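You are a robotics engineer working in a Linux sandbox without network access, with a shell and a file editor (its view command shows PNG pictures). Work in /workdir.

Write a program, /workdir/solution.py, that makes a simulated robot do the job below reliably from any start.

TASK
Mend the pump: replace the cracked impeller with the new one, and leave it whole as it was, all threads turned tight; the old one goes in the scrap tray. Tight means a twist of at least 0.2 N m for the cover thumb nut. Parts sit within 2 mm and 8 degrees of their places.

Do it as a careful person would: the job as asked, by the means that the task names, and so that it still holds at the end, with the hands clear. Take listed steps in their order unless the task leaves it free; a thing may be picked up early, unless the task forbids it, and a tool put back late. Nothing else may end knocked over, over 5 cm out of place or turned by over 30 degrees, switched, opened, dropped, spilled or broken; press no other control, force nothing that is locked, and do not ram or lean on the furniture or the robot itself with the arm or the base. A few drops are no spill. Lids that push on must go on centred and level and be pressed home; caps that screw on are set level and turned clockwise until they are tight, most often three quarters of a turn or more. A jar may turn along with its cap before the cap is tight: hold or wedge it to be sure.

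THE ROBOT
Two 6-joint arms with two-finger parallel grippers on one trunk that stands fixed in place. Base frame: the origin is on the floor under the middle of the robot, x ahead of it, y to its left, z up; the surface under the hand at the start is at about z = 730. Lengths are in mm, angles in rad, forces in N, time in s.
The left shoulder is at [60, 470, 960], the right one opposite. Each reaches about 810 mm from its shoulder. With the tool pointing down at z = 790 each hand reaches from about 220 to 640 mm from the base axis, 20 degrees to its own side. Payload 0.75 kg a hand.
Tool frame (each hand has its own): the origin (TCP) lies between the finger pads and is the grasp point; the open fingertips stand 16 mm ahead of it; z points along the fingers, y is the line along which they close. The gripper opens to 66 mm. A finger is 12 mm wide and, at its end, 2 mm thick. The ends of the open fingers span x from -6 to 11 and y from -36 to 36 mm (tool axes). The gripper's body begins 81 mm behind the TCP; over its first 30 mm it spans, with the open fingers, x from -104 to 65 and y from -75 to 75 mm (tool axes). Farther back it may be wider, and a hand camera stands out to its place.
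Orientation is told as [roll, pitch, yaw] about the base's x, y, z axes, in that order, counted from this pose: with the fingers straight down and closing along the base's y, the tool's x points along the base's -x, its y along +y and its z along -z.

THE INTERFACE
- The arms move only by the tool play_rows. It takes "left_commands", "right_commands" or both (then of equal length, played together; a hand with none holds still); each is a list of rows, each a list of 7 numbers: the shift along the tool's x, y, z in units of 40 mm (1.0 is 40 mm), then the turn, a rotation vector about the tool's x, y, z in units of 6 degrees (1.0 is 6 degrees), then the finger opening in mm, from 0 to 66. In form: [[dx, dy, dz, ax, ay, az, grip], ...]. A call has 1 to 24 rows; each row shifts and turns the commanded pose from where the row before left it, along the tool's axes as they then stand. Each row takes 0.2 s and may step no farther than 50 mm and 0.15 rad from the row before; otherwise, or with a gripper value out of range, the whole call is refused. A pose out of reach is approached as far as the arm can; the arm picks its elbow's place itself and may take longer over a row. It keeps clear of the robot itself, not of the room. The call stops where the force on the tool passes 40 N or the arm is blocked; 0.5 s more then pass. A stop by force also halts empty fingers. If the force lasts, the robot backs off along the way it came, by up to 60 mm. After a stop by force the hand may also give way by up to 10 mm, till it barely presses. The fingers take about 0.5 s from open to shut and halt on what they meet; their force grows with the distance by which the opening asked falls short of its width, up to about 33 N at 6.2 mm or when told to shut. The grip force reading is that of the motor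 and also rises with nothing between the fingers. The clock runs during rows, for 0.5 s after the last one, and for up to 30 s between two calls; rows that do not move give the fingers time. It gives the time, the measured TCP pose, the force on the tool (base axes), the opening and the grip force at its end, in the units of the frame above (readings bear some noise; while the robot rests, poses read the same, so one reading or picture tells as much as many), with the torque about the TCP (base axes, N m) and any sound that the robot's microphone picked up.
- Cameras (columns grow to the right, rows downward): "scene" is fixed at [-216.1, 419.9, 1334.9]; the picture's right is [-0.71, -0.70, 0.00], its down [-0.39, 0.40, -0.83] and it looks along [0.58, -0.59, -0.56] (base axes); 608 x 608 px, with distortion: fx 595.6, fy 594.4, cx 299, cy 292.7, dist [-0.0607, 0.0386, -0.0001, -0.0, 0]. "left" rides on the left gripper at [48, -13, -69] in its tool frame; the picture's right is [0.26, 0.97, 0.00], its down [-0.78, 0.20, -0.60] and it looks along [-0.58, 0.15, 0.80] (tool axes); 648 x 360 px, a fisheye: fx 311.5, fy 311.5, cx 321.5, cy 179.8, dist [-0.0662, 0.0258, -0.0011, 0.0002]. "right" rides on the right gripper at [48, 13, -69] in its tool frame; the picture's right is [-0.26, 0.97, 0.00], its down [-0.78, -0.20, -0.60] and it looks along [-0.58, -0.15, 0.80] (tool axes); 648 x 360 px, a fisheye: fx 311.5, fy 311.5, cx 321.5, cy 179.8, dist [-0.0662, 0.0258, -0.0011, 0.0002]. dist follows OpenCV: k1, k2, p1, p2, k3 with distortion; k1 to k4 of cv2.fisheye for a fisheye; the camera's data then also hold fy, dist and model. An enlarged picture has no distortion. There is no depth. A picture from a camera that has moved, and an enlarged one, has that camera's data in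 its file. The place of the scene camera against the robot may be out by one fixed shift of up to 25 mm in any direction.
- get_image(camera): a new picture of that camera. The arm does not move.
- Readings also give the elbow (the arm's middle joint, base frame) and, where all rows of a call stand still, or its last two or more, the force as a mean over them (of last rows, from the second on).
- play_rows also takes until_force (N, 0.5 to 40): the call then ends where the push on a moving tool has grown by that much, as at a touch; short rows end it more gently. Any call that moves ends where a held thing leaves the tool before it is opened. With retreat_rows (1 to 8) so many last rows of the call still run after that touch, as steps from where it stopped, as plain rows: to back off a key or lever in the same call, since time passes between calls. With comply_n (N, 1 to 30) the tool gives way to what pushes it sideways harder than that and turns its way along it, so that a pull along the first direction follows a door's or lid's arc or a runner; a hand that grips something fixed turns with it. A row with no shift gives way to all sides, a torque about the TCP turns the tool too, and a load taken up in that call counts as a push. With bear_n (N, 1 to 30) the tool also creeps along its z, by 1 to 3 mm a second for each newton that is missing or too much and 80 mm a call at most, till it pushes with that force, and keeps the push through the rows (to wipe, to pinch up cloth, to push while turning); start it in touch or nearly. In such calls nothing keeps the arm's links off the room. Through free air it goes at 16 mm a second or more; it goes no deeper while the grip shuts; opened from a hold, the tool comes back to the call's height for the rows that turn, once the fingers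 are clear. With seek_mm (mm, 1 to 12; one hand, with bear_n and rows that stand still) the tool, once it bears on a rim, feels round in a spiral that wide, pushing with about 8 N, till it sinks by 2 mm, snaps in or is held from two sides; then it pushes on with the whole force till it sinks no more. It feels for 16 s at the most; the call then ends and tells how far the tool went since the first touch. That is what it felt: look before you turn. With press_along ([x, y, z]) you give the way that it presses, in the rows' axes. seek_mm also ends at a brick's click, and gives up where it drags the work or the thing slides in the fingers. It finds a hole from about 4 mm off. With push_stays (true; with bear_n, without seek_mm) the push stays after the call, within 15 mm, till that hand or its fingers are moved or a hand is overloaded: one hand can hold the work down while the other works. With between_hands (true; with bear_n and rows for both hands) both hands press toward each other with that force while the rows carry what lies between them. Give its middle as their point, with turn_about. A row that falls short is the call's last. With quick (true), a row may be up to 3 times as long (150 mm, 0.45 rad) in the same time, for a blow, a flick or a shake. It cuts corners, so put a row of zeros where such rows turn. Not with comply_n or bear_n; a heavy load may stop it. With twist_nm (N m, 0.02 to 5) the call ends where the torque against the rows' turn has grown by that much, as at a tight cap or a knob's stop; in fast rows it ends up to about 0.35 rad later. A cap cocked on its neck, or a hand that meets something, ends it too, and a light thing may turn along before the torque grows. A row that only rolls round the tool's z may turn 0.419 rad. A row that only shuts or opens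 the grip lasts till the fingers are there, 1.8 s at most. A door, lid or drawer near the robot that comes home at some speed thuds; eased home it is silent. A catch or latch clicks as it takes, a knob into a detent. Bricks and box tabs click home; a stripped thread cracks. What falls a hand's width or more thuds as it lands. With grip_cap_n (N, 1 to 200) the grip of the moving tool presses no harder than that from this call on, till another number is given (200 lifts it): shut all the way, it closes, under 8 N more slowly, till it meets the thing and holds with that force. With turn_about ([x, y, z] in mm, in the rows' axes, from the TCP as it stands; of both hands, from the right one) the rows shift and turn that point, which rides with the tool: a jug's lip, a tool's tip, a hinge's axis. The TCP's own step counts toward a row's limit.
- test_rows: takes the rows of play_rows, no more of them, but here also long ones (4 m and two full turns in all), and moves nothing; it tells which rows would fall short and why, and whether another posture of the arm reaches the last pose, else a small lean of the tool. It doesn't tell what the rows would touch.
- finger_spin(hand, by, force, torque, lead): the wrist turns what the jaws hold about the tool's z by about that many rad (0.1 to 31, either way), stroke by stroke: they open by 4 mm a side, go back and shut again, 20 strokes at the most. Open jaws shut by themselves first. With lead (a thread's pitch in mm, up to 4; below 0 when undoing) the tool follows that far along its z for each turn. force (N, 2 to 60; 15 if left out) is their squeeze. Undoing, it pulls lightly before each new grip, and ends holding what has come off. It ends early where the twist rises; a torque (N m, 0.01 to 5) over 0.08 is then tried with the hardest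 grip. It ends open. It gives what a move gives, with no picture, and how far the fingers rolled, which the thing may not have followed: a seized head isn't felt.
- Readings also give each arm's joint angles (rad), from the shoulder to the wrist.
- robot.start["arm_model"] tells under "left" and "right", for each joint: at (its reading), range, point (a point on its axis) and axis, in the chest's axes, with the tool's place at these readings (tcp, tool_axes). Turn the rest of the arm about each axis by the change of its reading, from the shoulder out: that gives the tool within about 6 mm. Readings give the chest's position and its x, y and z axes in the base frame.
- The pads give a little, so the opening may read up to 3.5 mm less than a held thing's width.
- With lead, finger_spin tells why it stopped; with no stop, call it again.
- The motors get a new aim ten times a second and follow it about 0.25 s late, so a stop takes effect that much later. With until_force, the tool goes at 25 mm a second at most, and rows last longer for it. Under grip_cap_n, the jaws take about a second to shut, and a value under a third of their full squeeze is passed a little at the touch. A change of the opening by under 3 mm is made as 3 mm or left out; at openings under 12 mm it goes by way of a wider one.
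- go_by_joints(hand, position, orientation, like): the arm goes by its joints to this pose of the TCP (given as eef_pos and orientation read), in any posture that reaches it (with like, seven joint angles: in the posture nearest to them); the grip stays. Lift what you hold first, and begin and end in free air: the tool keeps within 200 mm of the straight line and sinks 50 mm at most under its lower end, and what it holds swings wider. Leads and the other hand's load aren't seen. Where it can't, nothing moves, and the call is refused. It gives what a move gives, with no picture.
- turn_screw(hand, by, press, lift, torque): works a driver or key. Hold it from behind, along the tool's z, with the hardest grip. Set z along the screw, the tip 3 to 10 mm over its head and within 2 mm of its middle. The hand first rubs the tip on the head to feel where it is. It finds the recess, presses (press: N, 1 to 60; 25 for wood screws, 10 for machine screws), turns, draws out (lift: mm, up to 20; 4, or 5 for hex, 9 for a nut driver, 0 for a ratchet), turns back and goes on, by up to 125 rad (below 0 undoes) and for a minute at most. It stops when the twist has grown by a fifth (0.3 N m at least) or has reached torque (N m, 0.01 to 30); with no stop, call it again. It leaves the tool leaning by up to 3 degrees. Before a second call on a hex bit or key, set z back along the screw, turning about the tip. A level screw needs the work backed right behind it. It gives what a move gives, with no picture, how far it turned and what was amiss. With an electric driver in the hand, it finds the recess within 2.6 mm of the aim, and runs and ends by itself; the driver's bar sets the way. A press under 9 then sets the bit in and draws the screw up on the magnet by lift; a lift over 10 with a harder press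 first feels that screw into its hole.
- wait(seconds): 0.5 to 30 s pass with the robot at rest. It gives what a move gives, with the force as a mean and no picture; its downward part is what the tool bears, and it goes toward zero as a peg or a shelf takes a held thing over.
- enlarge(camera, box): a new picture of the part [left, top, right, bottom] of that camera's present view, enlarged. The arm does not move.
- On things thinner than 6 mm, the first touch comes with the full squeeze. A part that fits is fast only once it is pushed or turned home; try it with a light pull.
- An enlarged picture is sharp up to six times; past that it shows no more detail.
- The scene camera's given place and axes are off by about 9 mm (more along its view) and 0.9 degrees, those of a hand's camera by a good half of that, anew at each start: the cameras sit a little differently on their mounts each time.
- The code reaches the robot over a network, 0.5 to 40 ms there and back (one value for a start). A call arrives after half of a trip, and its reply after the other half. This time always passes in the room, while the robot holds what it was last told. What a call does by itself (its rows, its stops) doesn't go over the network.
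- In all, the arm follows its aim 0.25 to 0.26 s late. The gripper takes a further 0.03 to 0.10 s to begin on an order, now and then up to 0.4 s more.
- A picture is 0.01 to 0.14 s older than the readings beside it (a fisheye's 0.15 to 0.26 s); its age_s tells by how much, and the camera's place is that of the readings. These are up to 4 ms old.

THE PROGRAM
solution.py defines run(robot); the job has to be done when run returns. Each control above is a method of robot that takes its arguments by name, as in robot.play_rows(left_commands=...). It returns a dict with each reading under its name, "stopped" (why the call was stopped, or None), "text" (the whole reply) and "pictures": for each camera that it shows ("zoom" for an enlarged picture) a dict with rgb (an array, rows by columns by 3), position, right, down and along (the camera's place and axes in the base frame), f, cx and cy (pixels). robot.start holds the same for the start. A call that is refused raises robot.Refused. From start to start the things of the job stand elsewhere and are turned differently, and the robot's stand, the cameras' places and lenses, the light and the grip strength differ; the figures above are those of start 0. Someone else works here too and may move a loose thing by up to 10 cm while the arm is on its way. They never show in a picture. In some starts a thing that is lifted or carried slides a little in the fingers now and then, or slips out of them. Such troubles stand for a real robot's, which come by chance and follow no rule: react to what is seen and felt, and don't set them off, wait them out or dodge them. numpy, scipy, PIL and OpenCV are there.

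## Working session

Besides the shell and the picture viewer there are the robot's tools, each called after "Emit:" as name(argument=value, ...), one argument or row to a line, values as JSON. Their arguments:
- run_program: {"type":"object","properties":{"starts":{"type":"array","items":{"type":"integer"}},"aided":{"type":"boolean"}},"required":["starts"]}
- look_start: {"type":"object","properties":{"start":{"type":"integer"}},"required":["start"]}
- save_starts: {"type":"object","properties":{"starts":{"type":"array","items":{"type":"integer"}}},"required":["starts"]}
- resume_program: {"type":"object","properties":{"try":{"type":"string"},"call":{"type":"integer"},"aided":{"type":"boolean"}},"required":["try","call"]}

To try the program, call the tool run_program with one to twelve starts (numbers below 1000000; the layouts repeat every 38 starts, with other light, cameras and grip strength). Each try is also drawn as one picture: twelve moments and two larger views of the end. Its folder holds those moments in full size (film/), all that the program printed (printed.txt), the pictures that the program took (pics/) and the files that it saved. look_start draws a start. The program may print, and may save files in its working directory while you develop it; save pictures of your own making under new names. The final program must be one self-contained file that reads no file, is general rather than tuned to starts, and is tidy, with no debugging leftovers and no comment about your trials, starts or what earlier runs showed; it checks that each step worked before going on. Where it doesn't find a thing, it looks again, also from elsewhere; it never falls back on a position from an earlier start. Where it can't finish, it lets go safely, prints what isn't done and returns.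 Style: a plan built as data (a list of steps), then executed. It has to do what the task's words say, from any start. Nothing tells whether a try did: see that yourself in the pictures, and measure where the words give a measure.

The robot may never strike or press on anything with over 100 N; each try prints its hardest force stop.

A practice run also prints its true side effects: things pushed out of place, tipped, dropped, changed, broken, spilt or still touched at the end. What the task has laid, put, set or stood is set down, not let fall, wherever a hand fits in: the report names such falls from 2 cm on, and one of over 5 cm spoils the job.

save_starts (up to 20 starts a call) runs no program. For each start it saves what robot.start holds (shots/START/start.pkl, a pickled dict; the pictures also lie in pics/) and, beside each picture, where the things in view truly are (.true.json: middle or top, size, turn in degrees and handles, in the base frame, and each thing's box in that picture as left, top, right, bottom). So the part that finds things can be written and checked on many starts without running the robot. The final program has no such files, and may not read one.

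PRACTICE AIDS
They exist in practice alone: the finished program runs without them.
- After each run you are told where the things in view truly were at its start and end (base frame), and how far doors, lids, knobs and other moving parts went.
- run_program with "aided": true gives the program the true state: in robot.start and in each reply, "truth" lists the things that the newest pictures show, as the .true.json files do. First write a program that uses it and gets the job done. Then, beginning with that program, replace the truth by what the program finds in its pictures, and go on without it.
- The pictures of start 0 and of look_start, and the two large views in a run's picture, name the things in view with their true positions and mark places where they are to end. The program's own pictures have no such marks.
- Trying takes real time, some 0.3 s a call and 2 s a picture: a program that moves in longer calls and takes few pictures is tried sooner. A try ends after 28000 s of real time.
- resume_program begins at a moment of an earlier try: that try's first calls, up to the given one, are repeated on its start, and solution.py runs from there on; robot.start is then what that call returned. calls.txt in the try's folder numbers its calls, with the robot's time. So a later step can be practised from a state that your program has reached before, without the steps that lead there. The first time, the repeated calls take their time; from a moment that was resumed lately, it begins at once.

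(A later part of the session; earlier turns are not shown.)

```bash
cd /workdir; cat src/c_pics.py src/d_models.py
```

```text
# ---------------------------------------------------------------- pictures


def ramp(x, low, high):
    return np.clip((x - low) / (high - low), 0, 1)


class Picture:
    """A white-balanced picture, its lens, and how much each pixel shows of each colour."""

    def __init__(self, data):
        self.pose = frame(data["position"], Rotation.from_matrix(
            np.c_[data["right"], data["down"], data["along"]]).as_matrix())
        self.focal = np.array([data["f"], data.get("fy", data["f"])])
        self.centre = np.array([data["cx"], data["cy"]]) - 0.5
        self.size = np.array(data["rgb"].shape[1::-1])
        self.slants = np.linspace(0, 1.35, 1400)
        k = data.get("dist", np.zeros(4))
        if data.get("model") == "fisheye":
            self.radii = self.slants * np.polyval([k[3], k[2], k[1], k[0], 1], self.slants ** 2)
        else:
            self.radii = np.tan(self.slants) * np.polyval([k[1], k[0], 1], np.tan(self.slants) ** 2)
        self.rgb = self.balance(data["rgb"].astype(np.float32))
        r, g, b = np.moveaxis(cv2.GaussianBlur(self.rgb, (0, 0), 0.7), 2, 0)
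        top = np.maximum(np.maximum(r, g), b)
        red = ramp((r - g) / (top + 0.1), 0.42, 0.58) * ramp((g - b) / (top + 0.1), 0.25, 0.12)
        brass = ramp((np.minimum(r, g) - b) / (top + 0.1), 0.12, 0.3) * (1 - red)
        blue = ramp((b - r) / (top + 0.1), 0.12, 0.3)
        plain = np.clip(1 - red - brass - blue, 0, 1)
        dark = plain * ramp(top, 0.42, 0.22)
        shade = ramp(top / (cv2.dilate(top, np.ones((19, 19))) + 0.01), 0.9, 0.5)
        self.colours = np.dstack([plain - dark, brass, blue, red, dark, plain - dark, plain - dark, shade])
        self.blurred = cv2.GaussianBlur(self.colours, (0, 0), 1.5)
        self.has_pump = self.has_load = False

    @staticmethod
    def balance(rgb):
        """Scale the channels so that the commonest near-grey, the bench, becomes 1."""
        pixels = cv2.blur(rgb, (5, 5))[::4, ::4].reshape(-1, 3) + 1
        top = pixels.max(1)
        pixels = pixels[(top > 70) & (top < 250) & (pixels.min(1) > 0.68 * top)]
        if len(pixels) < 50:
            return rgb / 180
        tints = np.log(pixels[:, [0, 2]] / pixels[:, [1]])
        votes, red, blue = np.histogram2d(*tints.T, 40, [[-0.4, 0.4]] * 2)
        i, j = np.unravel_index(cv2.GaussianBlur(votes, (0, 0), 1.5).argmax(), votes.shape)
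        near = np.linalg.norm(tints - [red[i] + 0.01, blue[j] + 0.01], axis=1) < 0.08
        return rgb / np.median(pixels[near], 0).astype(np.float32)

    def project(self, points):
        """Pixels of points given in the camera's frame."""
        aside = np.linalg.norm(points[..., :2], axis=-1, keepdims=True) + 1e-9
        radius = np.interp(np.arctan2(aside, points[..., 2:]), self.slants, self.radii)
        return points[..., :2] / aside * radius * self.focal + self.centre

    def rays(self, pixels):
        flat = (np.asarray(pixels, float) - self.centre) / self.focal
        radius = np.linalg.norm(flat, axis=-1, keepdims=True) + 1e-9
        slant = np.interp(radius, self.radii, self.slants)
        return np.concatenate([flat / radius * np.sin(slant), np.cos(slant)], -1)

    def shows(self, pixels, margin=3):
        inside = np.all((pixels >= margin) & (pixels <= self.size - 1 - margin), -1)
        return inside & (np.linalg.norm((pixels - self.centre) / self.focal, axis=-1) < 1.02)

    @staticmethod
    def read(image, pixels):
        """Values of an image at a rows-by-columns grid of pixels."""
        pixels = pixels.astype(np.float32)
        return cv2.remap(image, pixels[..., 0], pixels[..., 1], cv2.INTER_LINEAR, None, cv2.BORDER_REPLICATE)


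class Outline:
    """The edges of a body that a picture should show, with the colours on their two sides."""

    def __init__(self, picture, solids, pose, others=()):
        samples = np.vstack([solid.samples for solid in solids])
        points = carry(pose, samples[:, :3])
        sight = unit(points) @ pose[:3, :3]
        front1, front2 = (np.sum(samples[:, k:k + 3] * sight, 1) < 0 for k in (6, 9))
        crease = np.sum(samples[:, 6:9] * samples[:, 9:12], 1) < 0.8
        keep = ((front1 != front2) | (front1 & crease)) & (samples[:, 12] > 0)
        keep &= picture.shows(picture.project(points), -40)
        samples, points = samples[keep], points[keep]
        pixels = picture.project(points)
        along = picture.project(points + 0.1 * samples[:, 3:6] @ pose[:3, :3].T) - pixels
        normals = unit(along) @ [[0, 1], [-1, 0]]
        bodies = [(solids, pose), *others]
        open_view = cast(bodies, unit(points))[0] > np.linalg.norm(points, axis=1) - 0.4
        inner, outer = (cast(bodies, picture.rays(pixels + side * normals))[1] for side in (-1.5, 1.5))
        keep = open_view & (inner != outer)
        self.points, self.pixels, self.normals = samples[keep, :3], pixels[keep], normals[keep]
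        self.inner, self.outer = inner[keep], outer[keep]
        self.weights = np.minimum(np.linalg.norm(along[keep], axis=1) * 5, 1) * samples[keep, 12]

    def evidence(self, picture, pixels, reach):
        """How well each place across each edge looks like that edge."""
        offsets = np.arange(-reach - 4, reach + 4.1, 0.5)
        lines = pixels[:, None] + offsets[:, None] * self.normals[:, None]
        aside = self.normals[:, None] @ [[0, 1], [-1, 0]]
        profile = sum(picture.read(picture.rgb, lines + k * aside) for k in (-1, 0, 1)) / 3
        slope = np.linalg.norm(gaussian_filter1d(profile, 1.6, 1, order=1), axis=2)
        colours, rows = picture.read(picture.colours, lines), np.arange(len(pixels))
        contrast = colours[rows, :, self.inner] - colours[rows, :, self.outer]
        contrast = gaussian_filter1d(contrast, 1.5, 1)
        match = np.clip((contrast[:, :-8] - contrast[:, 8:])[:, 4:-4] / 1.2, 0, 1)
        low, high = np.minimum(self.inner, self.outer), np.maximum(self.inner, self.outer)
        vague = (high == MIRROR) | ((high == STEEL) & (low == GREY))
        match[vague] = 0.5 + match[vague] / 2
        return offsets[8:-8], slope[:, 8:-8], match * picture.shows(lines[:, 8:-8])

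    def find(self, picture, pixels, reach):
        """The offset across each edge at which the picture shows it, and how clearly."""
        offsets, slope, match = self.evidence(picture, pixels, reach)
        left, mid, right = slope[:, :-2], slope[:, 1:-1], slope[:, 2:]
        clear = np.sqrt(np.minimum(mid / 0.08, 1)) * match[:, 1:-1] * ((mid >= left) & (mid > right))
        best = (clear * mid ** 0.3 * np.exp(-0.7 * (offsets[1:-1] / reach) ** 2)).argmax(1)
        left, mid, right, clear = (a[np.arange(len(best)), best] for a in (left, mid, right, clear))
        return offsets[1:-1][best] + 0.25 * np.clip((right - left) / (2 * mid - left - right + 1e-9), -1, 1), clear


def slid(picture, solids, pose, others=(), radius=60):
    """How well a body's colours can be laid on the picture's by swinging it about the camera, and that pose."""
    edges = Outline(picture, solids, pose, others)
    shown = picture.shows(edges.pixels)
    if not shown.any():
        return 0.0, pose
    steps = np.arange(-radius, radius + 1, 2.0)
    shifts = np.stack(np.meshgrid(steps, steps), -1).reshape(-1, 2)
    rows, score = np.arange(len(edges.pixels)), 0
    for side in (-1, 1):
        pixels = (edges.pixels + side * 3 * edges.normals)[:, None] + shifts
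        seen = picture.read(picture.blurred, pixels)
        score = score - side * (seen[rows, :, edges.inner] - seen[rows, :, edges.outer]) * picture.shows(pixels)
    score = edges.weights @ np.clip(score, 0, 2) / (edges.weights.sum() + 20)
    middle = edges.pixels[shown].mean(0)
    swing = np.cross(picture.rays(middle), picture.rays(middle + shifts[score.argmax()]))
    return score.max(), frame(axes=turn(swing)) @ pose


def plan_view(picture, camera, places, height, colour):
    """How much of a colour the picture shows at a grid of places on a level, and where it shows them at all."""
    pixels = picture.project(carry(inv(camera), places + UP * height))
    shown = picture.shows(pixels).astype(np.float32)
    return picture.read(np.ascontiguousarray(picture.colours[..., colour]), pixels) * shown, shown


def likely_places(picture, camera, marks, middle, half, count=4):
    """Places round a middle, the likeliest first, where rings of colour lie as a thing's marks say."""
    x, y = (np.arange(-h, h + 1, 2.0) for h in half)
    places = np.stack(np.meshgrid(x, y, [0.0], indexing="ij"), -1)[:, :, 0] + middle
    fault = 0
    for colour, height, inner, outer, least, most in marks:
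        layer, shown = plan_view(picture, camera, places, height, colour)
        steps = np.arange(-(outer // 2), outer // 2 + 1) * 2
        radii = np.hypot(*np.meshgrid(steps, steps))
        ring = np.float32((radii >= inner) & (radii <= outer))
        layer, shown = (cv2.filter2D(image, -1, ring / ring.sum()) for image in (layer, shown))
        share = layer / (shown + 1e-3)
        fault = fault + np.maximum(least - share, 0) + np.maximum(share - most, 0) + np.maximum(0.5 - shown, 0)
    size, found = marks[0][3], []
    score = cv2.GaussianBlur(np.exp(-6 * fault), (0, 0), size / 8 + 0.3)
    while len(found) < count and score.max() > 0.08:
        found.append(places[np.unravel_index(score.argmax(), score.shape)])
        score[np.linalg.norm(places - found[-1], axis=2) < size + 15] = 0
    return found


class Fit:
    """The pose of a body in a camera's frame that best lays its edges on the picture's."""

    def __init__(self, picture, solids, guess, doubt, others=(), about=np.eye(4), reaches=(8, 5, 3, 2), start=None):
        """doubt: how far the guess may be out, along the axes of the frame about (body's frame)."""
        self.pose, self.support, self.seen = guess if start is None else start, 0.0, 0.0
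        prior = self.information = np.linalg.inv(doubt if doubt.ndim == 2 else np.diag(doubt ** 2))
        six = six_of(inv(guess @ about) @ self.pose @ about)

        def moved(change):
            return guess @ about @ nudge(change) @ inv(about)

        for reach in reaches:
            edges = self.edges = Outline(picture, solids, self.pose, others)
            if len(edges.points) < 5:
                break
            offsets, clear = edges.find(picture, edges.pixels, reach)
            targets = np.sum(edges.pixels * edges.normals, 1) + offsets

            def across(change):
                return np.sum(picture.project(carry(moved(change), edges.points)) * edges.normals, 1)

            now = across(six)
            slopes = np.stack([(across(six + step) - now) / step.sum() for step in np.diag(spread(0.01, 0.01))], 1)
            change = np.zeros(6)
            for scale in np.geomspace(reach, max(reach / 5, 0.6), 8):
                misses = targets - now - slopes @ change
                weights = edges.weights * clear / (1 + (misses / scale) ** 2) ** 2 / max(scale, 1.5) ** 2
                self.information = prior + slopes.T @ (weights[:, None] * slopes)
                change = np.linalg.solve(self.information, slopes.T @ (weights * (targets - now)) - prior @ six)
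            six = six + change
            self.pose = moved(six)
            self.misses, self.clear = misses, clear
            self.seen = np.sum(edges.weights * picture.shows(edges.pixels))
            self.support = np.sum(edges.weights * (clear > 0.25) * (np.abs(misses) < 1.2)) / max(self.seen, 1)
        self.doubt = np.linalg.inv(self.information)
        self.good = self.support > 0.45 and self.seen > 30
        self.sure = self.support > 0.58 and self.seen > 55


# ---------------------------------------------------------------- the parts

BENCH = 730.0
STUD_Y = 54.0
SHAFT_Z = 52.0
FLANGE_Z = 80.0
LOZENGE = hull(circle(38, sides=64), circle(11, (0, STUD_Y)), circle(11, (0, -STUD_Y)))


def spot(colour, radius, height, at=(0, 0), **options):
    """A flat disc, such as a hole seen from above."""
    return Solid(colour, circle(radius, at, 48 if radius > 10 else 16), height - 0.01, height, **options)


def make_pump():
    bore = (30, SHAFT_Z - 0.5)
    solids = [Solid(BLUE, oblong(55.7, 71, 2.5), 0, 3.3),
              Solid(BLUE, circle(24), 3, 45, sure=0),
              Solid(BRASS, circle(37.9, sides=48), 45, 72, sure=0.5, bore=bore),
              Solid(BRASS, LOZENGE, 70.4, FLANGE_Z, bore=bore),
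              spot(SHADE, 34.8, FLANGE_Z + 0.02, bore=bore), spot(BRASS, 33.3, FLANGE_Z + 0.04, bore=bore)]
    for side in (-1, 1):
        port = frame((0, 0, 60.5), turn([0, side * np.pi / 2, 0]))
        solids += [Solid(BRASS, circle(9.1, sides=16), 30, 65.3, pose=port, sure=0.3),
                   Solid(STEEL, circle(3, (0, side * STUD_Y), 12), FLANGE_Z, 95, sure=0.5, step=0.7),
                   Solid(STEEL, circle(8.5, (side * 41.4, 56.5), 20), 3, 7.7),
                   Solid(STEEL, circle(8.5, (side * 41.4, -56.5), 20), 3, 7.7)]
    return solids


def make_cover():
    return [Solid(BRASS, LOZENGE, 0, 5), Solid(BRASS, circle(15), 5, 20.5),
            *[spot(MIRROR, 3.7, 5.02, (0, side * STUD_Y), step=0.7) for side in (-1, 1)]]


def make_nut():
    return [Solid(MIRROR, circle(13), 4.7, 14, step=1), Solid(MIRROR, circle(6, sides=8), 0, 4.7, sure=0),
            spot(SHADE, 3.2, 14.02, step=0.5)]


def make_impeller(colour):
    solids = [Solid(colour, circle(11.5), 0, 27.5), Solid(BRASS, circle(9), 27.5, 42.7, step=1),
              Solid(BRASS, circle(9), 42.7, 44, circle(7.6), step=1)]
    blade = np.array([[10, -2.7], [26, -1.6], [26, 1.6], [10, 2.7]])
    for k in range(6):
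        pose = upright((0, 0, 0), (k + 0.5) * np.pi / 3)
        solids += [Solid(colour, outline, 0, 27.5, pose=pose) for outline in (blade, circle(2.5, (26.5, 0), 10))]
    return solids


def make_tray():
    return [Solid(RED, oblong(57.5, 47.5, 6), 0, 22, oblong(60, 50, 6))]


def make_fingers(opening):
    fingers = []
    for side in (-1, 1):
        def section(back, front, inner, outer):
            low, high = np.sort(side * (opening / 2 + np.array([inner, outer])))
            return np.array([[back, low], [front, low], [front, high], [back, high]])

        knuckle = section(-11.9, 15, 2.8, 14.6)
        tip = Solid(DARK, knuckle, -15, 16, section(-1.25, 8.75, 0, 1.5), step=0.7)
        tip.samples[tip.samples[:, 2] < -10, 12] = 0
        fingers += [tip, Solid(DARK, section(-20, 22, 4, 32), -50, -15, knuckle, sure=0, step=50),
                    Solid(DARK, section(-22, 26, 8, 44), -81, -50, section(-20, 22, 4, 32), sure=0, step=50)]
    return fingers


@dataclass(eq=False)
class Seat:
    place: tuple            # of the part's foot, in the pump's frame
    entry: float            # how far above that the part first meets its guide
    rest: float             # how far above that it comes to rest, before any screwing
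    period: float           # the turn after which the part fits the same


@dataclass(eq=False)
class Thing:
    name: str
    solids: list
    marks: list             # rings that give it away: colour, height, inner and outer radius, least and most share
    bulk: list              # rounded boxes that it fills: half length, half width, corner radius, height
    period: float           # the turn after which it looks the same, or 0 if it is round
    width: float = 0.0      # of what the fingers take it by
    waist: float = 0.0      # the height at which they take it
    pad: tuple = (2.5, 0, 11)   # the point of the tool that goes there
    grip_force: float = 200.0
    soft: bool = False
    seat: Seat = None       # where it belongs in the pump
    seated: bool = False
    lost: bool = True       # whether pose is only where to begin looking
    pose: np.ndarray = None
    undone: float = 0.0     # how far a nut is turned back from tight

    def __str__(self):
        return self.name

    @property
    def points(self):
        points = np.vstack([solid.samples[:, :3] for solid in self.solids])
        return points[::len(points) // 60]

    def hold(self, yaw, lean):
        """Its pose in the frame of a tool that takes it."""
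        return frame(self.pad) @ inv(pointing_down(UP * self.waist, yaw, lean))


def impeller(name, colour, grip_force):
    marks = [(BRASS, 44, 0, 6, 0.6, 1), (colour, 20, 13, 28, 0.35, 1), (colour, 14, 42, 50, 0, 0.25),
             (BRASS, 44, 20, 36, 0, 0.15)]
    return Thing(name, make_impeller(colour), marks, [(29, 29, 29, 28), (9, 9, 9, 44)], np.pi / 3, 18, 36,
                 grip_force=grip_force, soft=True, seat=Seat((0, 0, SHAFT_Z), 28, 0, np.pi / 3))


def thumb_nut(name, side):
    marks = [(SHADE, 14, 0, 2, 0.6, 1), (SHADE, 14, 6, 10, 0, 0.15), (GREY, 14, 6, 10, 0.4, 1)]
    return Thing(name, make_nut(), marks, [(13, 13, 13, 14)], 0, 26, 7.5, (0.4, 0, 11),
                 seat=Seat((0, side * STUD_Y, FLANGE_Z + 5), 11, 6, np.pi / 6))


def pump_cover():
    marks = [(BRASS, 5, 0, 34, 0.85, 1), (BRASS, 5, 72, 84, 0, 0.1), (BLUE, 3, 0, 60, 0, 0.1)]
    bulk = [(38, 38, 38, 5), (22, 65, 22, 5), (15, 15, 15, 21)]
    return Thing("cover", make_cover(), marks, bulk, np.pi, 30, 13, seat=Seat((0, 0, FLANGE_Z), 16, 0, 2 * np.pi))


def pump_body():
    marks = [(BRASS, 83, 0, 34, 0.85, 1), (BLUE, 3, 0, 60, 0.15, 1), (BRASS, 70, 80, 96, 0, 0.05)]
    bulk = [(56, 71, 3, 8), (66, 10, 1, 70), (38, 38, 38, 101), (22, 67, 22, 101)]
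    return Thing("pump", make_pump(), marks, bulk, np.pi)


def scrap_tray():
    marks = [(RED, 10, 0, 42, 0.7, 1), (RED, 12, 88, 100, 0, 0.05)]
    return Thing("scrap tray", make_tray(), marks, [(60, 50, 6, 22)], np.pi)


def gap(points, pose, bulk):
    """The least distance from points (along their last axis but one) to the rounded boxes of a bulk."""
    x, y, z = np.moveaxis(carry(inv(pose), points), -1, 0)
    gaps = []
    for half_x, half_y, radius, height in bulk:
        dx, dy = np.abs(x) - half_x + radius, np.abs(y) - half_y + radius
        aside = np.hypot(np.maximum(dx, 0), np.maximum(dy, 0)) + np.minimum(np.maximum(dx, dy), 0) - radius
        gaps.append(np.maximum(aside, z - height).min(-1))
    return np.min(gaps, 0)


def hand_points(opening):
    """Points that outline a hand, in its tool frame."""
    z = np.linspace(16, -81, 11)
    back, front, out = (np.interp(-z, [-16, 15, 45, 81], values)
                        for values in ([-1, -12, -20, -30], [9, 15, 22, 30], [1.5, 15, 33, 44]))
    half = [np.c_[x, opening / 2 + out * share, z] for x in (back, front) for share in (1, 0.3)]
    half.append([(30, 75, -81), (-30, 75, -81), (45, 30, -56), (72, 30, -60), (72, 0, -60), (-65, 25, -95),
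                 (-104, 25, -95)])
    return np.vstack([*half, np.vstack(half) * (1, -1, 1)])
```

```bash
cd /workdir; cat src/e_arm.py
```

```text
# ---------------------------------------------------------------- the arms

MOVING_JOINTS = [0, 1, 3, 4, 5, 6]
LAGS = np.array([[-4, -35, -5, -3, -4, -3], [4, 10, 11, 3, 3, 3]]) / 1000   # by joint, turning either way
FULL_STRETCH = 594.0
FULL_ROLL = 2.8
NEGLIGIBLE = np.array([0.6, 1.5, 1.5, 1.5, 1.5, 3]) / 1000


class Trouble(Exception):
    """A step didn't work."""


class Moved(Trouble):
    """A thing has turned up in another place."""


class Arm:
    """One arm: its kinematics, what its camera has shown of their errors, and its moves."""

    def __init__(self, robot, name):
        self.robot, self.name = robot, name
        model, chest = robot.start["arm_model"][name], np.array(robot.start["chest position"])
        self.rest = np.array(model["at"])[MOVING_JOINTS]
        self.pivots = np.array(model["point"])[MOVING_JOINTS] + chest
        self.axes = unit(np.array(model["axis"])[MOVING_JOINTS])
        self.tool = frame(model["tcp"] + chest, Rotation.from_matrix(np.transpose(model["tool_axes"])).as_matrix())
        self.lags, self.grip, self.held, self.hold = LAGS.copy(), 66.0, None, None
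        self.note(robot.start)
        self.command = self.seen_from = self.reading
        self.mount = inv(self.reading) @ Picture(robot.start["pictures"][name]).pose
        self.errors = np.zeros(18)
        self.doubt = np.diag(np.r_[np.radians([0.4, 0.7, 0.7, 2, 2, 3]), spread(7, 0.4), spread(0.5, 0.3)] ** 2)

    def note(self, reply):
        self.reply = reply
        axes = Rotation.from_euler("xyz", reply[self.name + "_orientation"]).as_matrix() @ FINGERS_DOWN
        self.reading = frame(reply[self.name + "_eef_pos"], axes)
        self.joints = self.solve(self.reading, np.array(reply[self.name + "_joint angles"])[MOVING_JOINTS])
        self.opening = reply[self.name + "_opening"]
        self.twist = -axes[:, 2] @ reply[self.name + "_moment"]
        self.pinch = reply[self.name + "_finger_force"]
        return reply

    def forward(self, joints):
        """The tool's pose at these joint angles, and its Jacobian."""
        pose, axes, pivots = np.eye(4), [], []
        for axis, pivot, turned in zip(self.axes, self.pivots, turn(self.axes * (joints - self.rest)[:, None])):
            axes.append(pose[:3, :3] @ axis)
            pivots.append(carry(pose, pivot))
            pose = pose @ frame(pivot - turned @ pivot, turned)
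        pose = pose @ self.tool
        return pose, np.c_[np.cross(axes, pose[:3, 3] - pivots), axes].T

    def solve(self, goal, joints):
        for _ in range(40):
            pose, jacobian = self.forward(joints)
            step = np.linalg.solve(jacobian, np.r_[goal[:3, 3] - pose[:3, 3], turn_of(goal @ inv(pose))])
            joints = joints + step * min(1, 0.3 / (np.abs(step).max() + 1e-12))
            joints[2] = max(joints[2], 0.2)
            if np.abs(step).max() < 1e-6:
                break
        return joints

    def true_pose(self, joints, errors=None):
        """Where the tool really is: errors are joint offsets, a shift of the base, and a local rest."""
        errors = self.errors if errors is None else errors
        return nudge(errors[6:12]) @ self.forward(joints + errors[:6])[0] @ nudge(errors[12:])

    def true_joints(self, goal, near=None):
        if near is None:
            hand = np.sign(self.axes[0, 2])
            near = np.array([hand * self.azimuth(wrist_of(goal)), 0.5, 1.2, 0, 1.4, -hand * self.roll(goal)])
        return self.solve(inv(self.base) @ goal @ inv(nudge(self.errors[12:])), near + self.errors[:6]) - self.errors[:6]

    @property
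    def base(self):
        return nudge(self.errors[6:12])

    @property
    def pose(self):
        return self.true_pose(self.joints)

    @property
    def camera(self):
        return self.pose @ self.mount

    @property
    def lag(self):
        """How far each joint's command lies beyond the joint."""
        return self.solve(self.command, self.joints) - self.joints

    @property
    def shoulder(self):
        return carry(self.base, self.pivots[1])

    def azimuth(self, place):
        away = place - self.shoulder
        return np.arctan2(away[..., 1], away[..., 0])

    def stretch(self, tool):
        """How far the wrist has to be from the shoulder."""
        return np.linalg.norm(wrist_of(tool) - self.shoulder, axis=-1)

    def roll(self, tool):
        """How far the hand is turned from looking straight away from the shoulder."""
        return wrap(np.arctan2(-tool[..., 0, 1], tool[..., 1, 1]) - self.azimuth(wrist_of(tool)))

    def reaches(self, tool):
        return (self.stretch(tool) <= FULL_STRETCH) & (np.abs(self.roll(tool)) <= FULL_ROLL + 0.01)

    def eased(self, tool):
        """The pose, drawn in toward the shoulder as far as the arm needs."""
        away = wrist_of(tool) - self.shoulder
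        excess = np.hypot(*away[:2]) - np.sqrt((FULL_STRETCH - 4) ** 2 - away[2] ** 2)
        return frame(-max(excess, 0) * unit(away * (1, 1, 0))) @ tool

    # ---- seeing

    def look(self):
        """A picture, once the arm has come to rest. The local part of its errors fades with travel."""
        self.note(self.robot.wait(seconds=0.5))
        gone = six_of(inv(self.seen_from) @ self.reading)
        kept = np.exp(-(np.linalg.norm(gone[:3]) + 100 * np.linalg.norm(gone[3:]) + 10) / 150)
        fade = np.r_[np.ones(12), np.full(6, kept)]
        self.seen_from, self.errors = self.reading, self.errors * fade
        fresh = np.r_[np.zeros(12), spread(0.7, 0.25) ** 2] * (1 - fade ** 2)
        self.doubt = self.doubt * np.outer(fade, fade) + np.diag(fresh)
        return Picture(self.robot.get_image(camera=self.name)["pictures"][self.name])

    def fingers(self):
        """The fingers as a body in the camera's frame."""
        return make_fingers(self.opening), inv(self.mount)

    def load(self):
        """The held thing as a body in the camera's frame; a soft one is squashed along the closing line."""
        share = min((self.opening + 0.5 + self.pinch / 28) / self.held.width, 1) if self.held.soft else 1
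        squash = inv(self.hold) @ np.diag([1, share, 1, 1]) @ self.hold
        return placed(self.held.solids, squash), inv(self.mount) @ self.hold

    def find_mount(self, picture):
        """Place the camera on the hand by the fingers in its picture."""
        solids, guess = self.fingers()
        fit = Fit(picture, solids, guess, spread(5, 0.4), about=inv(guess), reaches=(30, 20, 10, 5, 3, 2))
        if fit.good:
            self.mount = inv(fit.pose)
        return fit.good

    def sight(self, picture, solids, pose, others, play=np.zeros(6), start=None):
        """Fit a body that has this much play about a pose; also give the errors and doubt that would follow."""
        guess = inv(self.camera) @ pose
        slopes = np.stack([six_of(inv(self.true_pose(self.joints, self.errors + step) @ self.mount @ guess) @ pose)
                           for step in np.eye(18) * 1e-4], 1) / 1e-4
        doubt = slopes @ self.doubt @ slopes.T + np.diag(play ** 2)
        if start is None and np.trace(doubt[:3, :3]) > 4 ** 2:
            start = slid(picture, solids, guess, others, 50)[1]
        fit = Fit(picture, solids, guess, doubt, others, start=start,
                  reaches=(8, 5, 3, 2) if start is None else (14, 10, 8, 5, 3, 2))
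        gain = self.doubt @ slopes.T @ np.linalg.inv(doubt)
        fit.lesson = (self.errors + gain @ six_of(inv(guess) @ fit.pose),
                      self.doubt - gain @ (doubt - fit.doubt) @ gain.T)
        return fit

    def learn(self, fit):
        """Correct the arm's errors by a sighting, and tell where the body is."""
        self.errors, self.doubt = fit.lesson
        return self.camera @ fit.pose

    # ---- moving

    def play(self, poses, grips=None, **options):
        """Command these poses, a row each; tell whether they ran to their end or met the twist asked."""
        for k in range(0, len(poses), 24):
            rows = []
            for n, pose in enumerate(poses[k:k + 24], k):
                step = six_of(inv(self.command) @ pose)
                self.command, self.grip = pose, float(grips[n]) if grips else self.grip
                rows.append([*np.round(step / spread(40, 6), 6).tolist(), self.grip])
            reply = self.note(self.robot.play_rows(**{self.name + "_commands": rows}, **options))
            if reply["stopped"] or "out of reach" in reply["text"]:
                say('STOP', reply["stopped"] or reply["text"][-420:-150])  #D
                self.command = self.reading
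                if "twist_nm" in options and "torque" in (reply["stopped"] or ""):
                    return False
                raise Trouble(reply["stopped"] or "a pose is out of reach")
        return True

    def line(self, start, end, stride=40):
        """Poses on a straight way between two sets of joint angles."""
        a, b = self.forward(start)[0], self.forward(end)[0]
        count = int(max(np.linalg.norm(b[:3, 3] - a[:3, 3]) / stride, np.linalg.norm(turn_of(inv(a) @ b)) / 0.14)) + 1
        while True:
            poses = [frame(a[:3, 3] + (b[:3, 3] - a[:3, 3]) * k, self.forward(start + (end - start) * k)[0][:3, :3])
                     for k in np.linspace(0, 1, count + 1)]
            if all(np.linalg.norm(turn_of(inv(p) @ q)) < 0.145 for p, q in zip(poses, poses[1:])):
                return poses[1:]
            count += 1

    def shift(self, change, stride=40, eager=1.0, free=True, **options):
        """Change the joints by so much along a straight line, first taking up their friction."""
        before, lag, ways = self.joints, self.lag, (change > 0).astype(int)
        short = self.lags[ways, range(6)] - lag
        taut = before + lag + eager * short * (short * change > 0 if eager < 1 else change != 0)
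        poses = self.line(before + lag, taut) + self.line(taut, taut + change, stride)
        self.play(poses + poses[-1:], **options)
        if free:
            surprise = (self.lag - self.lags[ways, range(6)]) * ((self.joints - before) * np.sign(change) > 0.004)
            self.lags += 0.45 * np.clip(surprise, -0.02, 0.02)
            self.lags[ways, range(6)] += 0.2 * np.clip(surprise, -0.02, 0.02)
            self.lags = np.clip(self.lags, LAGS - 0.06, LAGS + 0.06)

    def step(self, goal, **options):
        if self.stretch(goal) > FULL_STRETCH + 7:
            raise Trouble("a pose is out of reach")
        change = self.true_joints(goal) - self.joints
        self.shift(np.where(np.abs(change) < NEGLIGIBLE, 0, change), **options)

    def miss(self, goal, point):
        """How far a point of the tool, and the tool's turn, are from the goal's."""
        return np.r_[carry(goal, point) - carry(self.pose, point), turn_of(goal @ inv(self.pose))]

    def settle(self, goal, within, point=(0, 0, 12), tries=6):
        """Trim the pose, by the joints that follow best, till it is within these bounds; tell how many moves it took."""
        for count in range(tries + 1):
            miss = self.miss(goal, point)
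            if np.all(np.abs(miss) < within) or count == tries:
                say('   settled', count, miss[:3], np.degrees(miss[3:]))  #D
                return count
            jacobian = self.forward(self.joints)[1]
            jacobian[:3] += np.cross(jacobian[3:].T, self.pose[:3, :3] @ point).T
            for joints in ([0, 2, 3, 4, 5], [0, 1, 2, 3, 4, 5]):
                change, part = np.zeros(6), jacobian[:, joints] / within[:, None]
                change[joints] = np.linalg.solve(part.T @ part + 200 * np.eye(len(joints)), part.T @ (miss / within))
                if np.all(np.abs(miss - jacobian @ change) < 0.6 * within):
                    break
            self.shift(np.where(np.abs(change) < NEGLIGIBLE / 2, 0, 0.8 * change), eager=0.6)

    def squeeze(self, opening, **options):
        """Take the tension out of the joints, then move the fingers."""
        poses = self.line(self.joints + self.lag, self.joints + self.lags.mean(0))
        return self.play(poses + poses[-1:], [self.grip] * len(poses) + [opening], **options)

    @property
    def empty(self):
        return self.opening < 4

    def swing(self, centre, angle, **options):
        """Turn the hand about the upright through a point."""
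        if self.pose[2, 2] < -np.cos(0.06):
            count = int(abs(angle) / 0.41) + 1
            return self.play([self.command @ upright((0, 0, 0), -angle * (k + 1) / count) for k in range(count)],
                             **options)
        count = int(abs(angle) / 0.13) + 1
        joints, lag, poses = self.joints, self.lag, []
        for k in range(count):
            goal = upright(centre, angle * (k + 1) / count) @ frame(-centre) @ self.pose
            change = self.true_joints(goal, joints) - joints
            joints, lag = joints + change, np.clip(lag + 3 * change, *self.lags)
            poses.append(self.forward(joints + lag)[0])
        return self.play(poses, **options)
```

```bash
cd /workdir; cat src/f_scene.py
```

```text
# ---------------------------------------------------------------- what is where

TRAVEL_Z = 846.0
PLATFORM = upright((-320, 0, BENCH)), [(500, 900, 1, 105)]
WORK_AREA = np.array([400.0, 20.0, BENCH])


class Scene:
    """The things of the job, where they are thought to be, and the ways of finding that out."""

    def __init__(self, robot):
        self.robot = robot
        self.arms = [Arm(robot, "left"), Arm(robot, "right")]
        self.pump, self.cover, self.tray = pump_body(), pump_cover(), scrap_tray()
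        self.old, self.new = impeller("cracked impeller", DARK, 200), impeller("new impeller", BLUE, 4)
        self.nuts = [thumb_nut("left thumb nut", 1), thumb_nut("right thumb nut", -1)]
        self.things = [self.pump, self.cover, self.tray, self.old, self.new, *self.nuts]
        for thing in self.things:
            thing.pose = upright(WORK_AREA)
        for part in [self.old, self.cover, *self.nuts]:
            part.seated, part.pose = True, self.seat_of(part)

    def seat_of(self, part, yaw=0.0):
        return self.pump.pose @ upright(part.seat.place, yaw)

    def holder(self, thing):
        return next((arm for arm in self.arms if arm.held is thing), None)

    def members(self, thing):
        """A thing and the parts that sit in it."""
        return [thing] + [part for part in self.things if part.seated and thing is self.pump]

    def solids(self, thing):
        solids = list(thing.solids)
        for part in self.members(thing)[1:]:
            if not (self.cover.seated and part in (self.old, self.new)):
                solids += placed(part.solids, inv(thing.pose) @ part.pose)
        return solids

    def put_at(self, thing, pose):
        change = pose @ inv(thing.pose)
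        for member in self.members(thing):
            member.pose, member.lost = change @ member.pose, False

    def backdrop(self, arm, thing):
        """What else the arm's camera has before it."""
        rest = [other for other in self.things if not (other.lost or other in self.members(thing) or self.holder(other))]
        load = [arm.load()] if arm.held not in (None, thing) else []
        return [arm.fingers(), *load, *[(other.solids, inv(arm.camera) @ other.pose) for other in rest]]

    # ---- moving about

    def aloft(self, arm, tool):
        """The pose, raised till the hand and its load pass over everything."""
        points = hand_points(arm.grip)
        if arm.held:
            points = np.vstack([points, carry(arm.hold, arm.held.points)])
        return arm.eased(raised(tool, max(TRAVEL_Z - carry(tool, points)[:, 2].min(), 0)))

    def rise(self, arm):
        goal = self.aloft(arm, arm.pose)
        if goal[2, 3] > arm.pose[2, 3] + 3:
            arm.step(goal, stride=20)

    def rest(self, arm):
        goal = pointing_down((280, np.sign(arm.shoulder[1]) * 380, 1050), 0)
        if np.linalg.norm(goal[:3, 3] - arm.pose[:3, 3]) > 60:
            self.rise(arm)
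            arm.step(goal)

    def travel(self, arm, goal):
        """Go over everything to a pose, with the other arm out of the way."""
        self.rest(self.arms[arm is self.arms[0]])
        if np.linalg.norm(arm.miss(goal, (0, 0, 0)) * (1, 1, 0, 60, 60, 60)) > 10:
            self.rise(arm)
            above = self.aloft(arm, goal)
            if above[2, 3] > goal[2, 3] + 3:
                arm.step(above)
        arm.step(goal, stride=20 if goal[2, 3] < arm.pose[2, 3] - 3 and arm.pose[2, 3] < 920 else 40)

    def view(self, arm, point, height, swing=0.0):
        """Bring the camera so high over a point, looking at it past the open fingers."""
        yaw = arm.azimuth(point) + swing
        back = 0.3 * height - 48
        tool = pointing_down(point + (-back * np.cos(yaw), -back * np.sin(yaw), height - 69), yaw)
        if not arm.held:
            arm.grip = 66.0
        self.travel(arm, self.aloft(arm, tool))

    # ---- seeing

    def look(self, arm):
        """Take a picture; check by it how the load is held and, if the pump shows, where the arm is."""
        picture = arm.look()
        if arm.held:
            self.check_hold(arm, picture)
        if not self.pump.lost:
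            fit = arm.sight(picture, self.solids(self.pump), self.pump.pose, self.backdrop(arm, self.pump))
            picture.has_pump = fit.sure
            report(self, arm, picture, fit, 'pump', picture.has_pump)  #D
            if picture.has_pump:
                arm.learn(fit)
        return picture

    def check_hold(self, arm, picture):
        """Find how the held thing sits between the fingers; it may have slid and tipped."""
        thing = arm.held
        if arm.empty:
            raise Trouble(f"the {thing} has slipped out of the fingers")
        (solids, guess), about = arm.load(), inv(arm.hold) @ frame(thing.pad)
        others = self.backdrop(arm, thing)
        fit = Fit(picture, solids, guess, spread((2, 0.4, 2), (1, 3, 3)), others, about, (12, 8, 5, 3, 2))
        if fit.support < 0.72:
            starts = [slid(picture, solids, guess @ about @ nudge([0, 0, z, 0, tilt, 0]) @ inv(about), others, 10)
                      for z in (-8, -4, 0, 4, 8, 12) for tilt in (-0.3, -0.1, 0.1, 0.3)]
            for _, start in sorted(starts, key=lambda start: start[0])[-4:]:
                other = Fit(picture, solids, guess, spread((4, 0.6, 8), (4, 12, 8)), others, about, start=start)
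                if other.support > fit.support + 0.06:
                    fit = other
        picture.has_load = fit.good
        report_hold(self, arm, picture, fit)  #D
        if fit.good:
            arm.hold = arm.mount @ fit.pose

    def spot(self, arm, picture, thing, middle, half):
        """Look for a thing anywhere on the bench round a middle."""
        solids, others, fits = self.solids(thing), self.backdrop(arm, thing), []
        for place in likely_places(picture, arm.camera, thing.marks, np.r_[middle[:2], BENCH], half):
            poses = [upright(place, yaw_of(thing.pose) + wrap(yaw, thing.period or 1))
                     for yaw in np.arange(0, thing.period + 0.01, 0.26)]
            starts = [slid(picture, solids, inv(arm.camera) @ pose, others, 12) for pose in poses]
            best = np.argmax([score for score, _ in starts])
            fit = arm.sight(picture, solids, poses[best], others, spread((15, 15, 0.3), (0.2, 0.2, 15)), starts[best][1])
            report(self, arm, picture, fit, f'spot {thing} {place[:2].round()}', fit.sure)  #D
            if fit.sure and not self.taken(thing, arm.camera @ fit.pose):
                fits.append(fit)
        if fits:
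            self.put_at(thing, arm.learn(max(fits, key=lambda fit: fit.support ** 2 * fit.seen)))
        return bool(fits)

    def taken(self, thing, pose):
        """Whether a thing in this pose would stand in another's place."""
        others = [other for other in self.things
                  if not (other.lost or other.seated or other is thing or self.tray in (other, thing) or self.holder(other))]
        return any(gap(pose[None, :3, 3], other.pose, other.bulk) < 3 for other in others)

    def resight(self, arm, thing):
        """Take a new look at a thing that is expected under the hand."""
        picture = self.look(arm)
        if thing.seated:
            if not picture.has_pump:
                self.calibrate(arm)
                raise Trouble("the pump didn't show as expected")
            return
        play = spread((3, 3, 0.3), (0.2, 0.2, 5 if thing.period else 0.1))
        fit = arm.sight(picture, thing.solids, thing.pose, self.backdrop(arm, thing), play)
        report(self, arm, picture, fit, f'resight {thing}', fit.sure)  #D
        if fit.sure:
            self.put_at(thing, arm.learn(fit))
        elif not self.spot(arm, picture, thing, thing.pose[:3, 3], (150, 150)):
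            thing.lost = True
            raise Trouble(f"the {thing} is not where it was")

    def nearest(self, point, free=False):
        busy = [arm for arm in self.arms if arm.held and not free]
        return min(busy or self.arms, key=lambda arm: np.linalg.norm(point - arm.shoulder))

    def search(self, thing):
        """Look for a thing where it was last, round about that, and then over the whole bench."""
        last = np.r_[thing.pose[:2, 3], BENCH]
        views = [(last, 250, swing) for swing in (0, 1.4, -1.4)] if np.any(last != WORK_AREA) else []
        wide = [WORK_AREA + (x, y, 0) for x in (-110, 70) for y in (140, -140)]
        wide.sort(key=lambda point: np.linalg.norm(point - last))
        views += [(point, height, swing) for height, swing in ((350, 0.5), (240, -1.2)) for point in wide]
        for point, height, swing in views:
            arm = self.nearest(point)
            self.view(arm, point, height, swing * np.sign(arm.shoulder[1]))
            picture = self.look(arm)
            if self.spot(arm, picture, thing, WORK_AREA, (250, 400)):
                return
        raise Trouble(f"the {thing} can't be found")

    def calibrate(self, arm):
        """Learn an arm's errors from views of the pump."""
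        sightings = 0
        for height, swing in ((170, 0.0), (140, 1.0), (150, -1.0), (220, 0.5)):
            self.view(arm, carry(self.pump.pose, UP * FLANGE_Z), height, swing * np.sign(arm.shoulder[1]))
            picture = self.look(arm)
            self.glance(arm, picture)
            sightings += picture.has_pump
            if sightings == 2:
                return
        raise Trouble("the pump can't be made out")

    def glance(self, arm, picture):
        """Note whatever is still to be found in a picture."""
        for thing in (self.pump, self.new, self.tray):
            if thing.lost:
                self.spot(arm, picture, thing, WORK_AREA, (250, 400))

    def survey(self):
        for arm in self.arms:
            pictures = [Picture(self.robot.start["pictures"][arm.name])]
            if not arm.find_mount(pictures[0]):
                arm.find_mount(arm.look())
            if self.pump.lost:
                self.spot(arm, pictures[0], self.pump, WORK_AREA, (250, 400))
        if self.pump.lost:
            self.search(self.pump)
        arm = self.nearest(self.pump.pose[:3, 3])
        self.view(arm, carry(self.pump.pose, UP * FLANGE_Z), 190)
        self.pump.lost = True
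        if not self.spot(arm, arm.look(), self.pump, self.pump.pose[:3, 3], (100, 100)):
            raise Trouble("the pump can't be made out")
        yaw = wrap(yaw_of(self.pump.pose), np.pi)
        self.put_at(self.pump, upright((*self.pump.pose[:2, 3], BENCH), yaw if abs(yaw) > 0.2 else 0.0))
        for arm in sorted(self.arms, key=lambda other: other is not arm):
            self.calibrate(arm)
        for thing in (self.new, self.tray):
            if thing.lost:
                self.search(thing)
```

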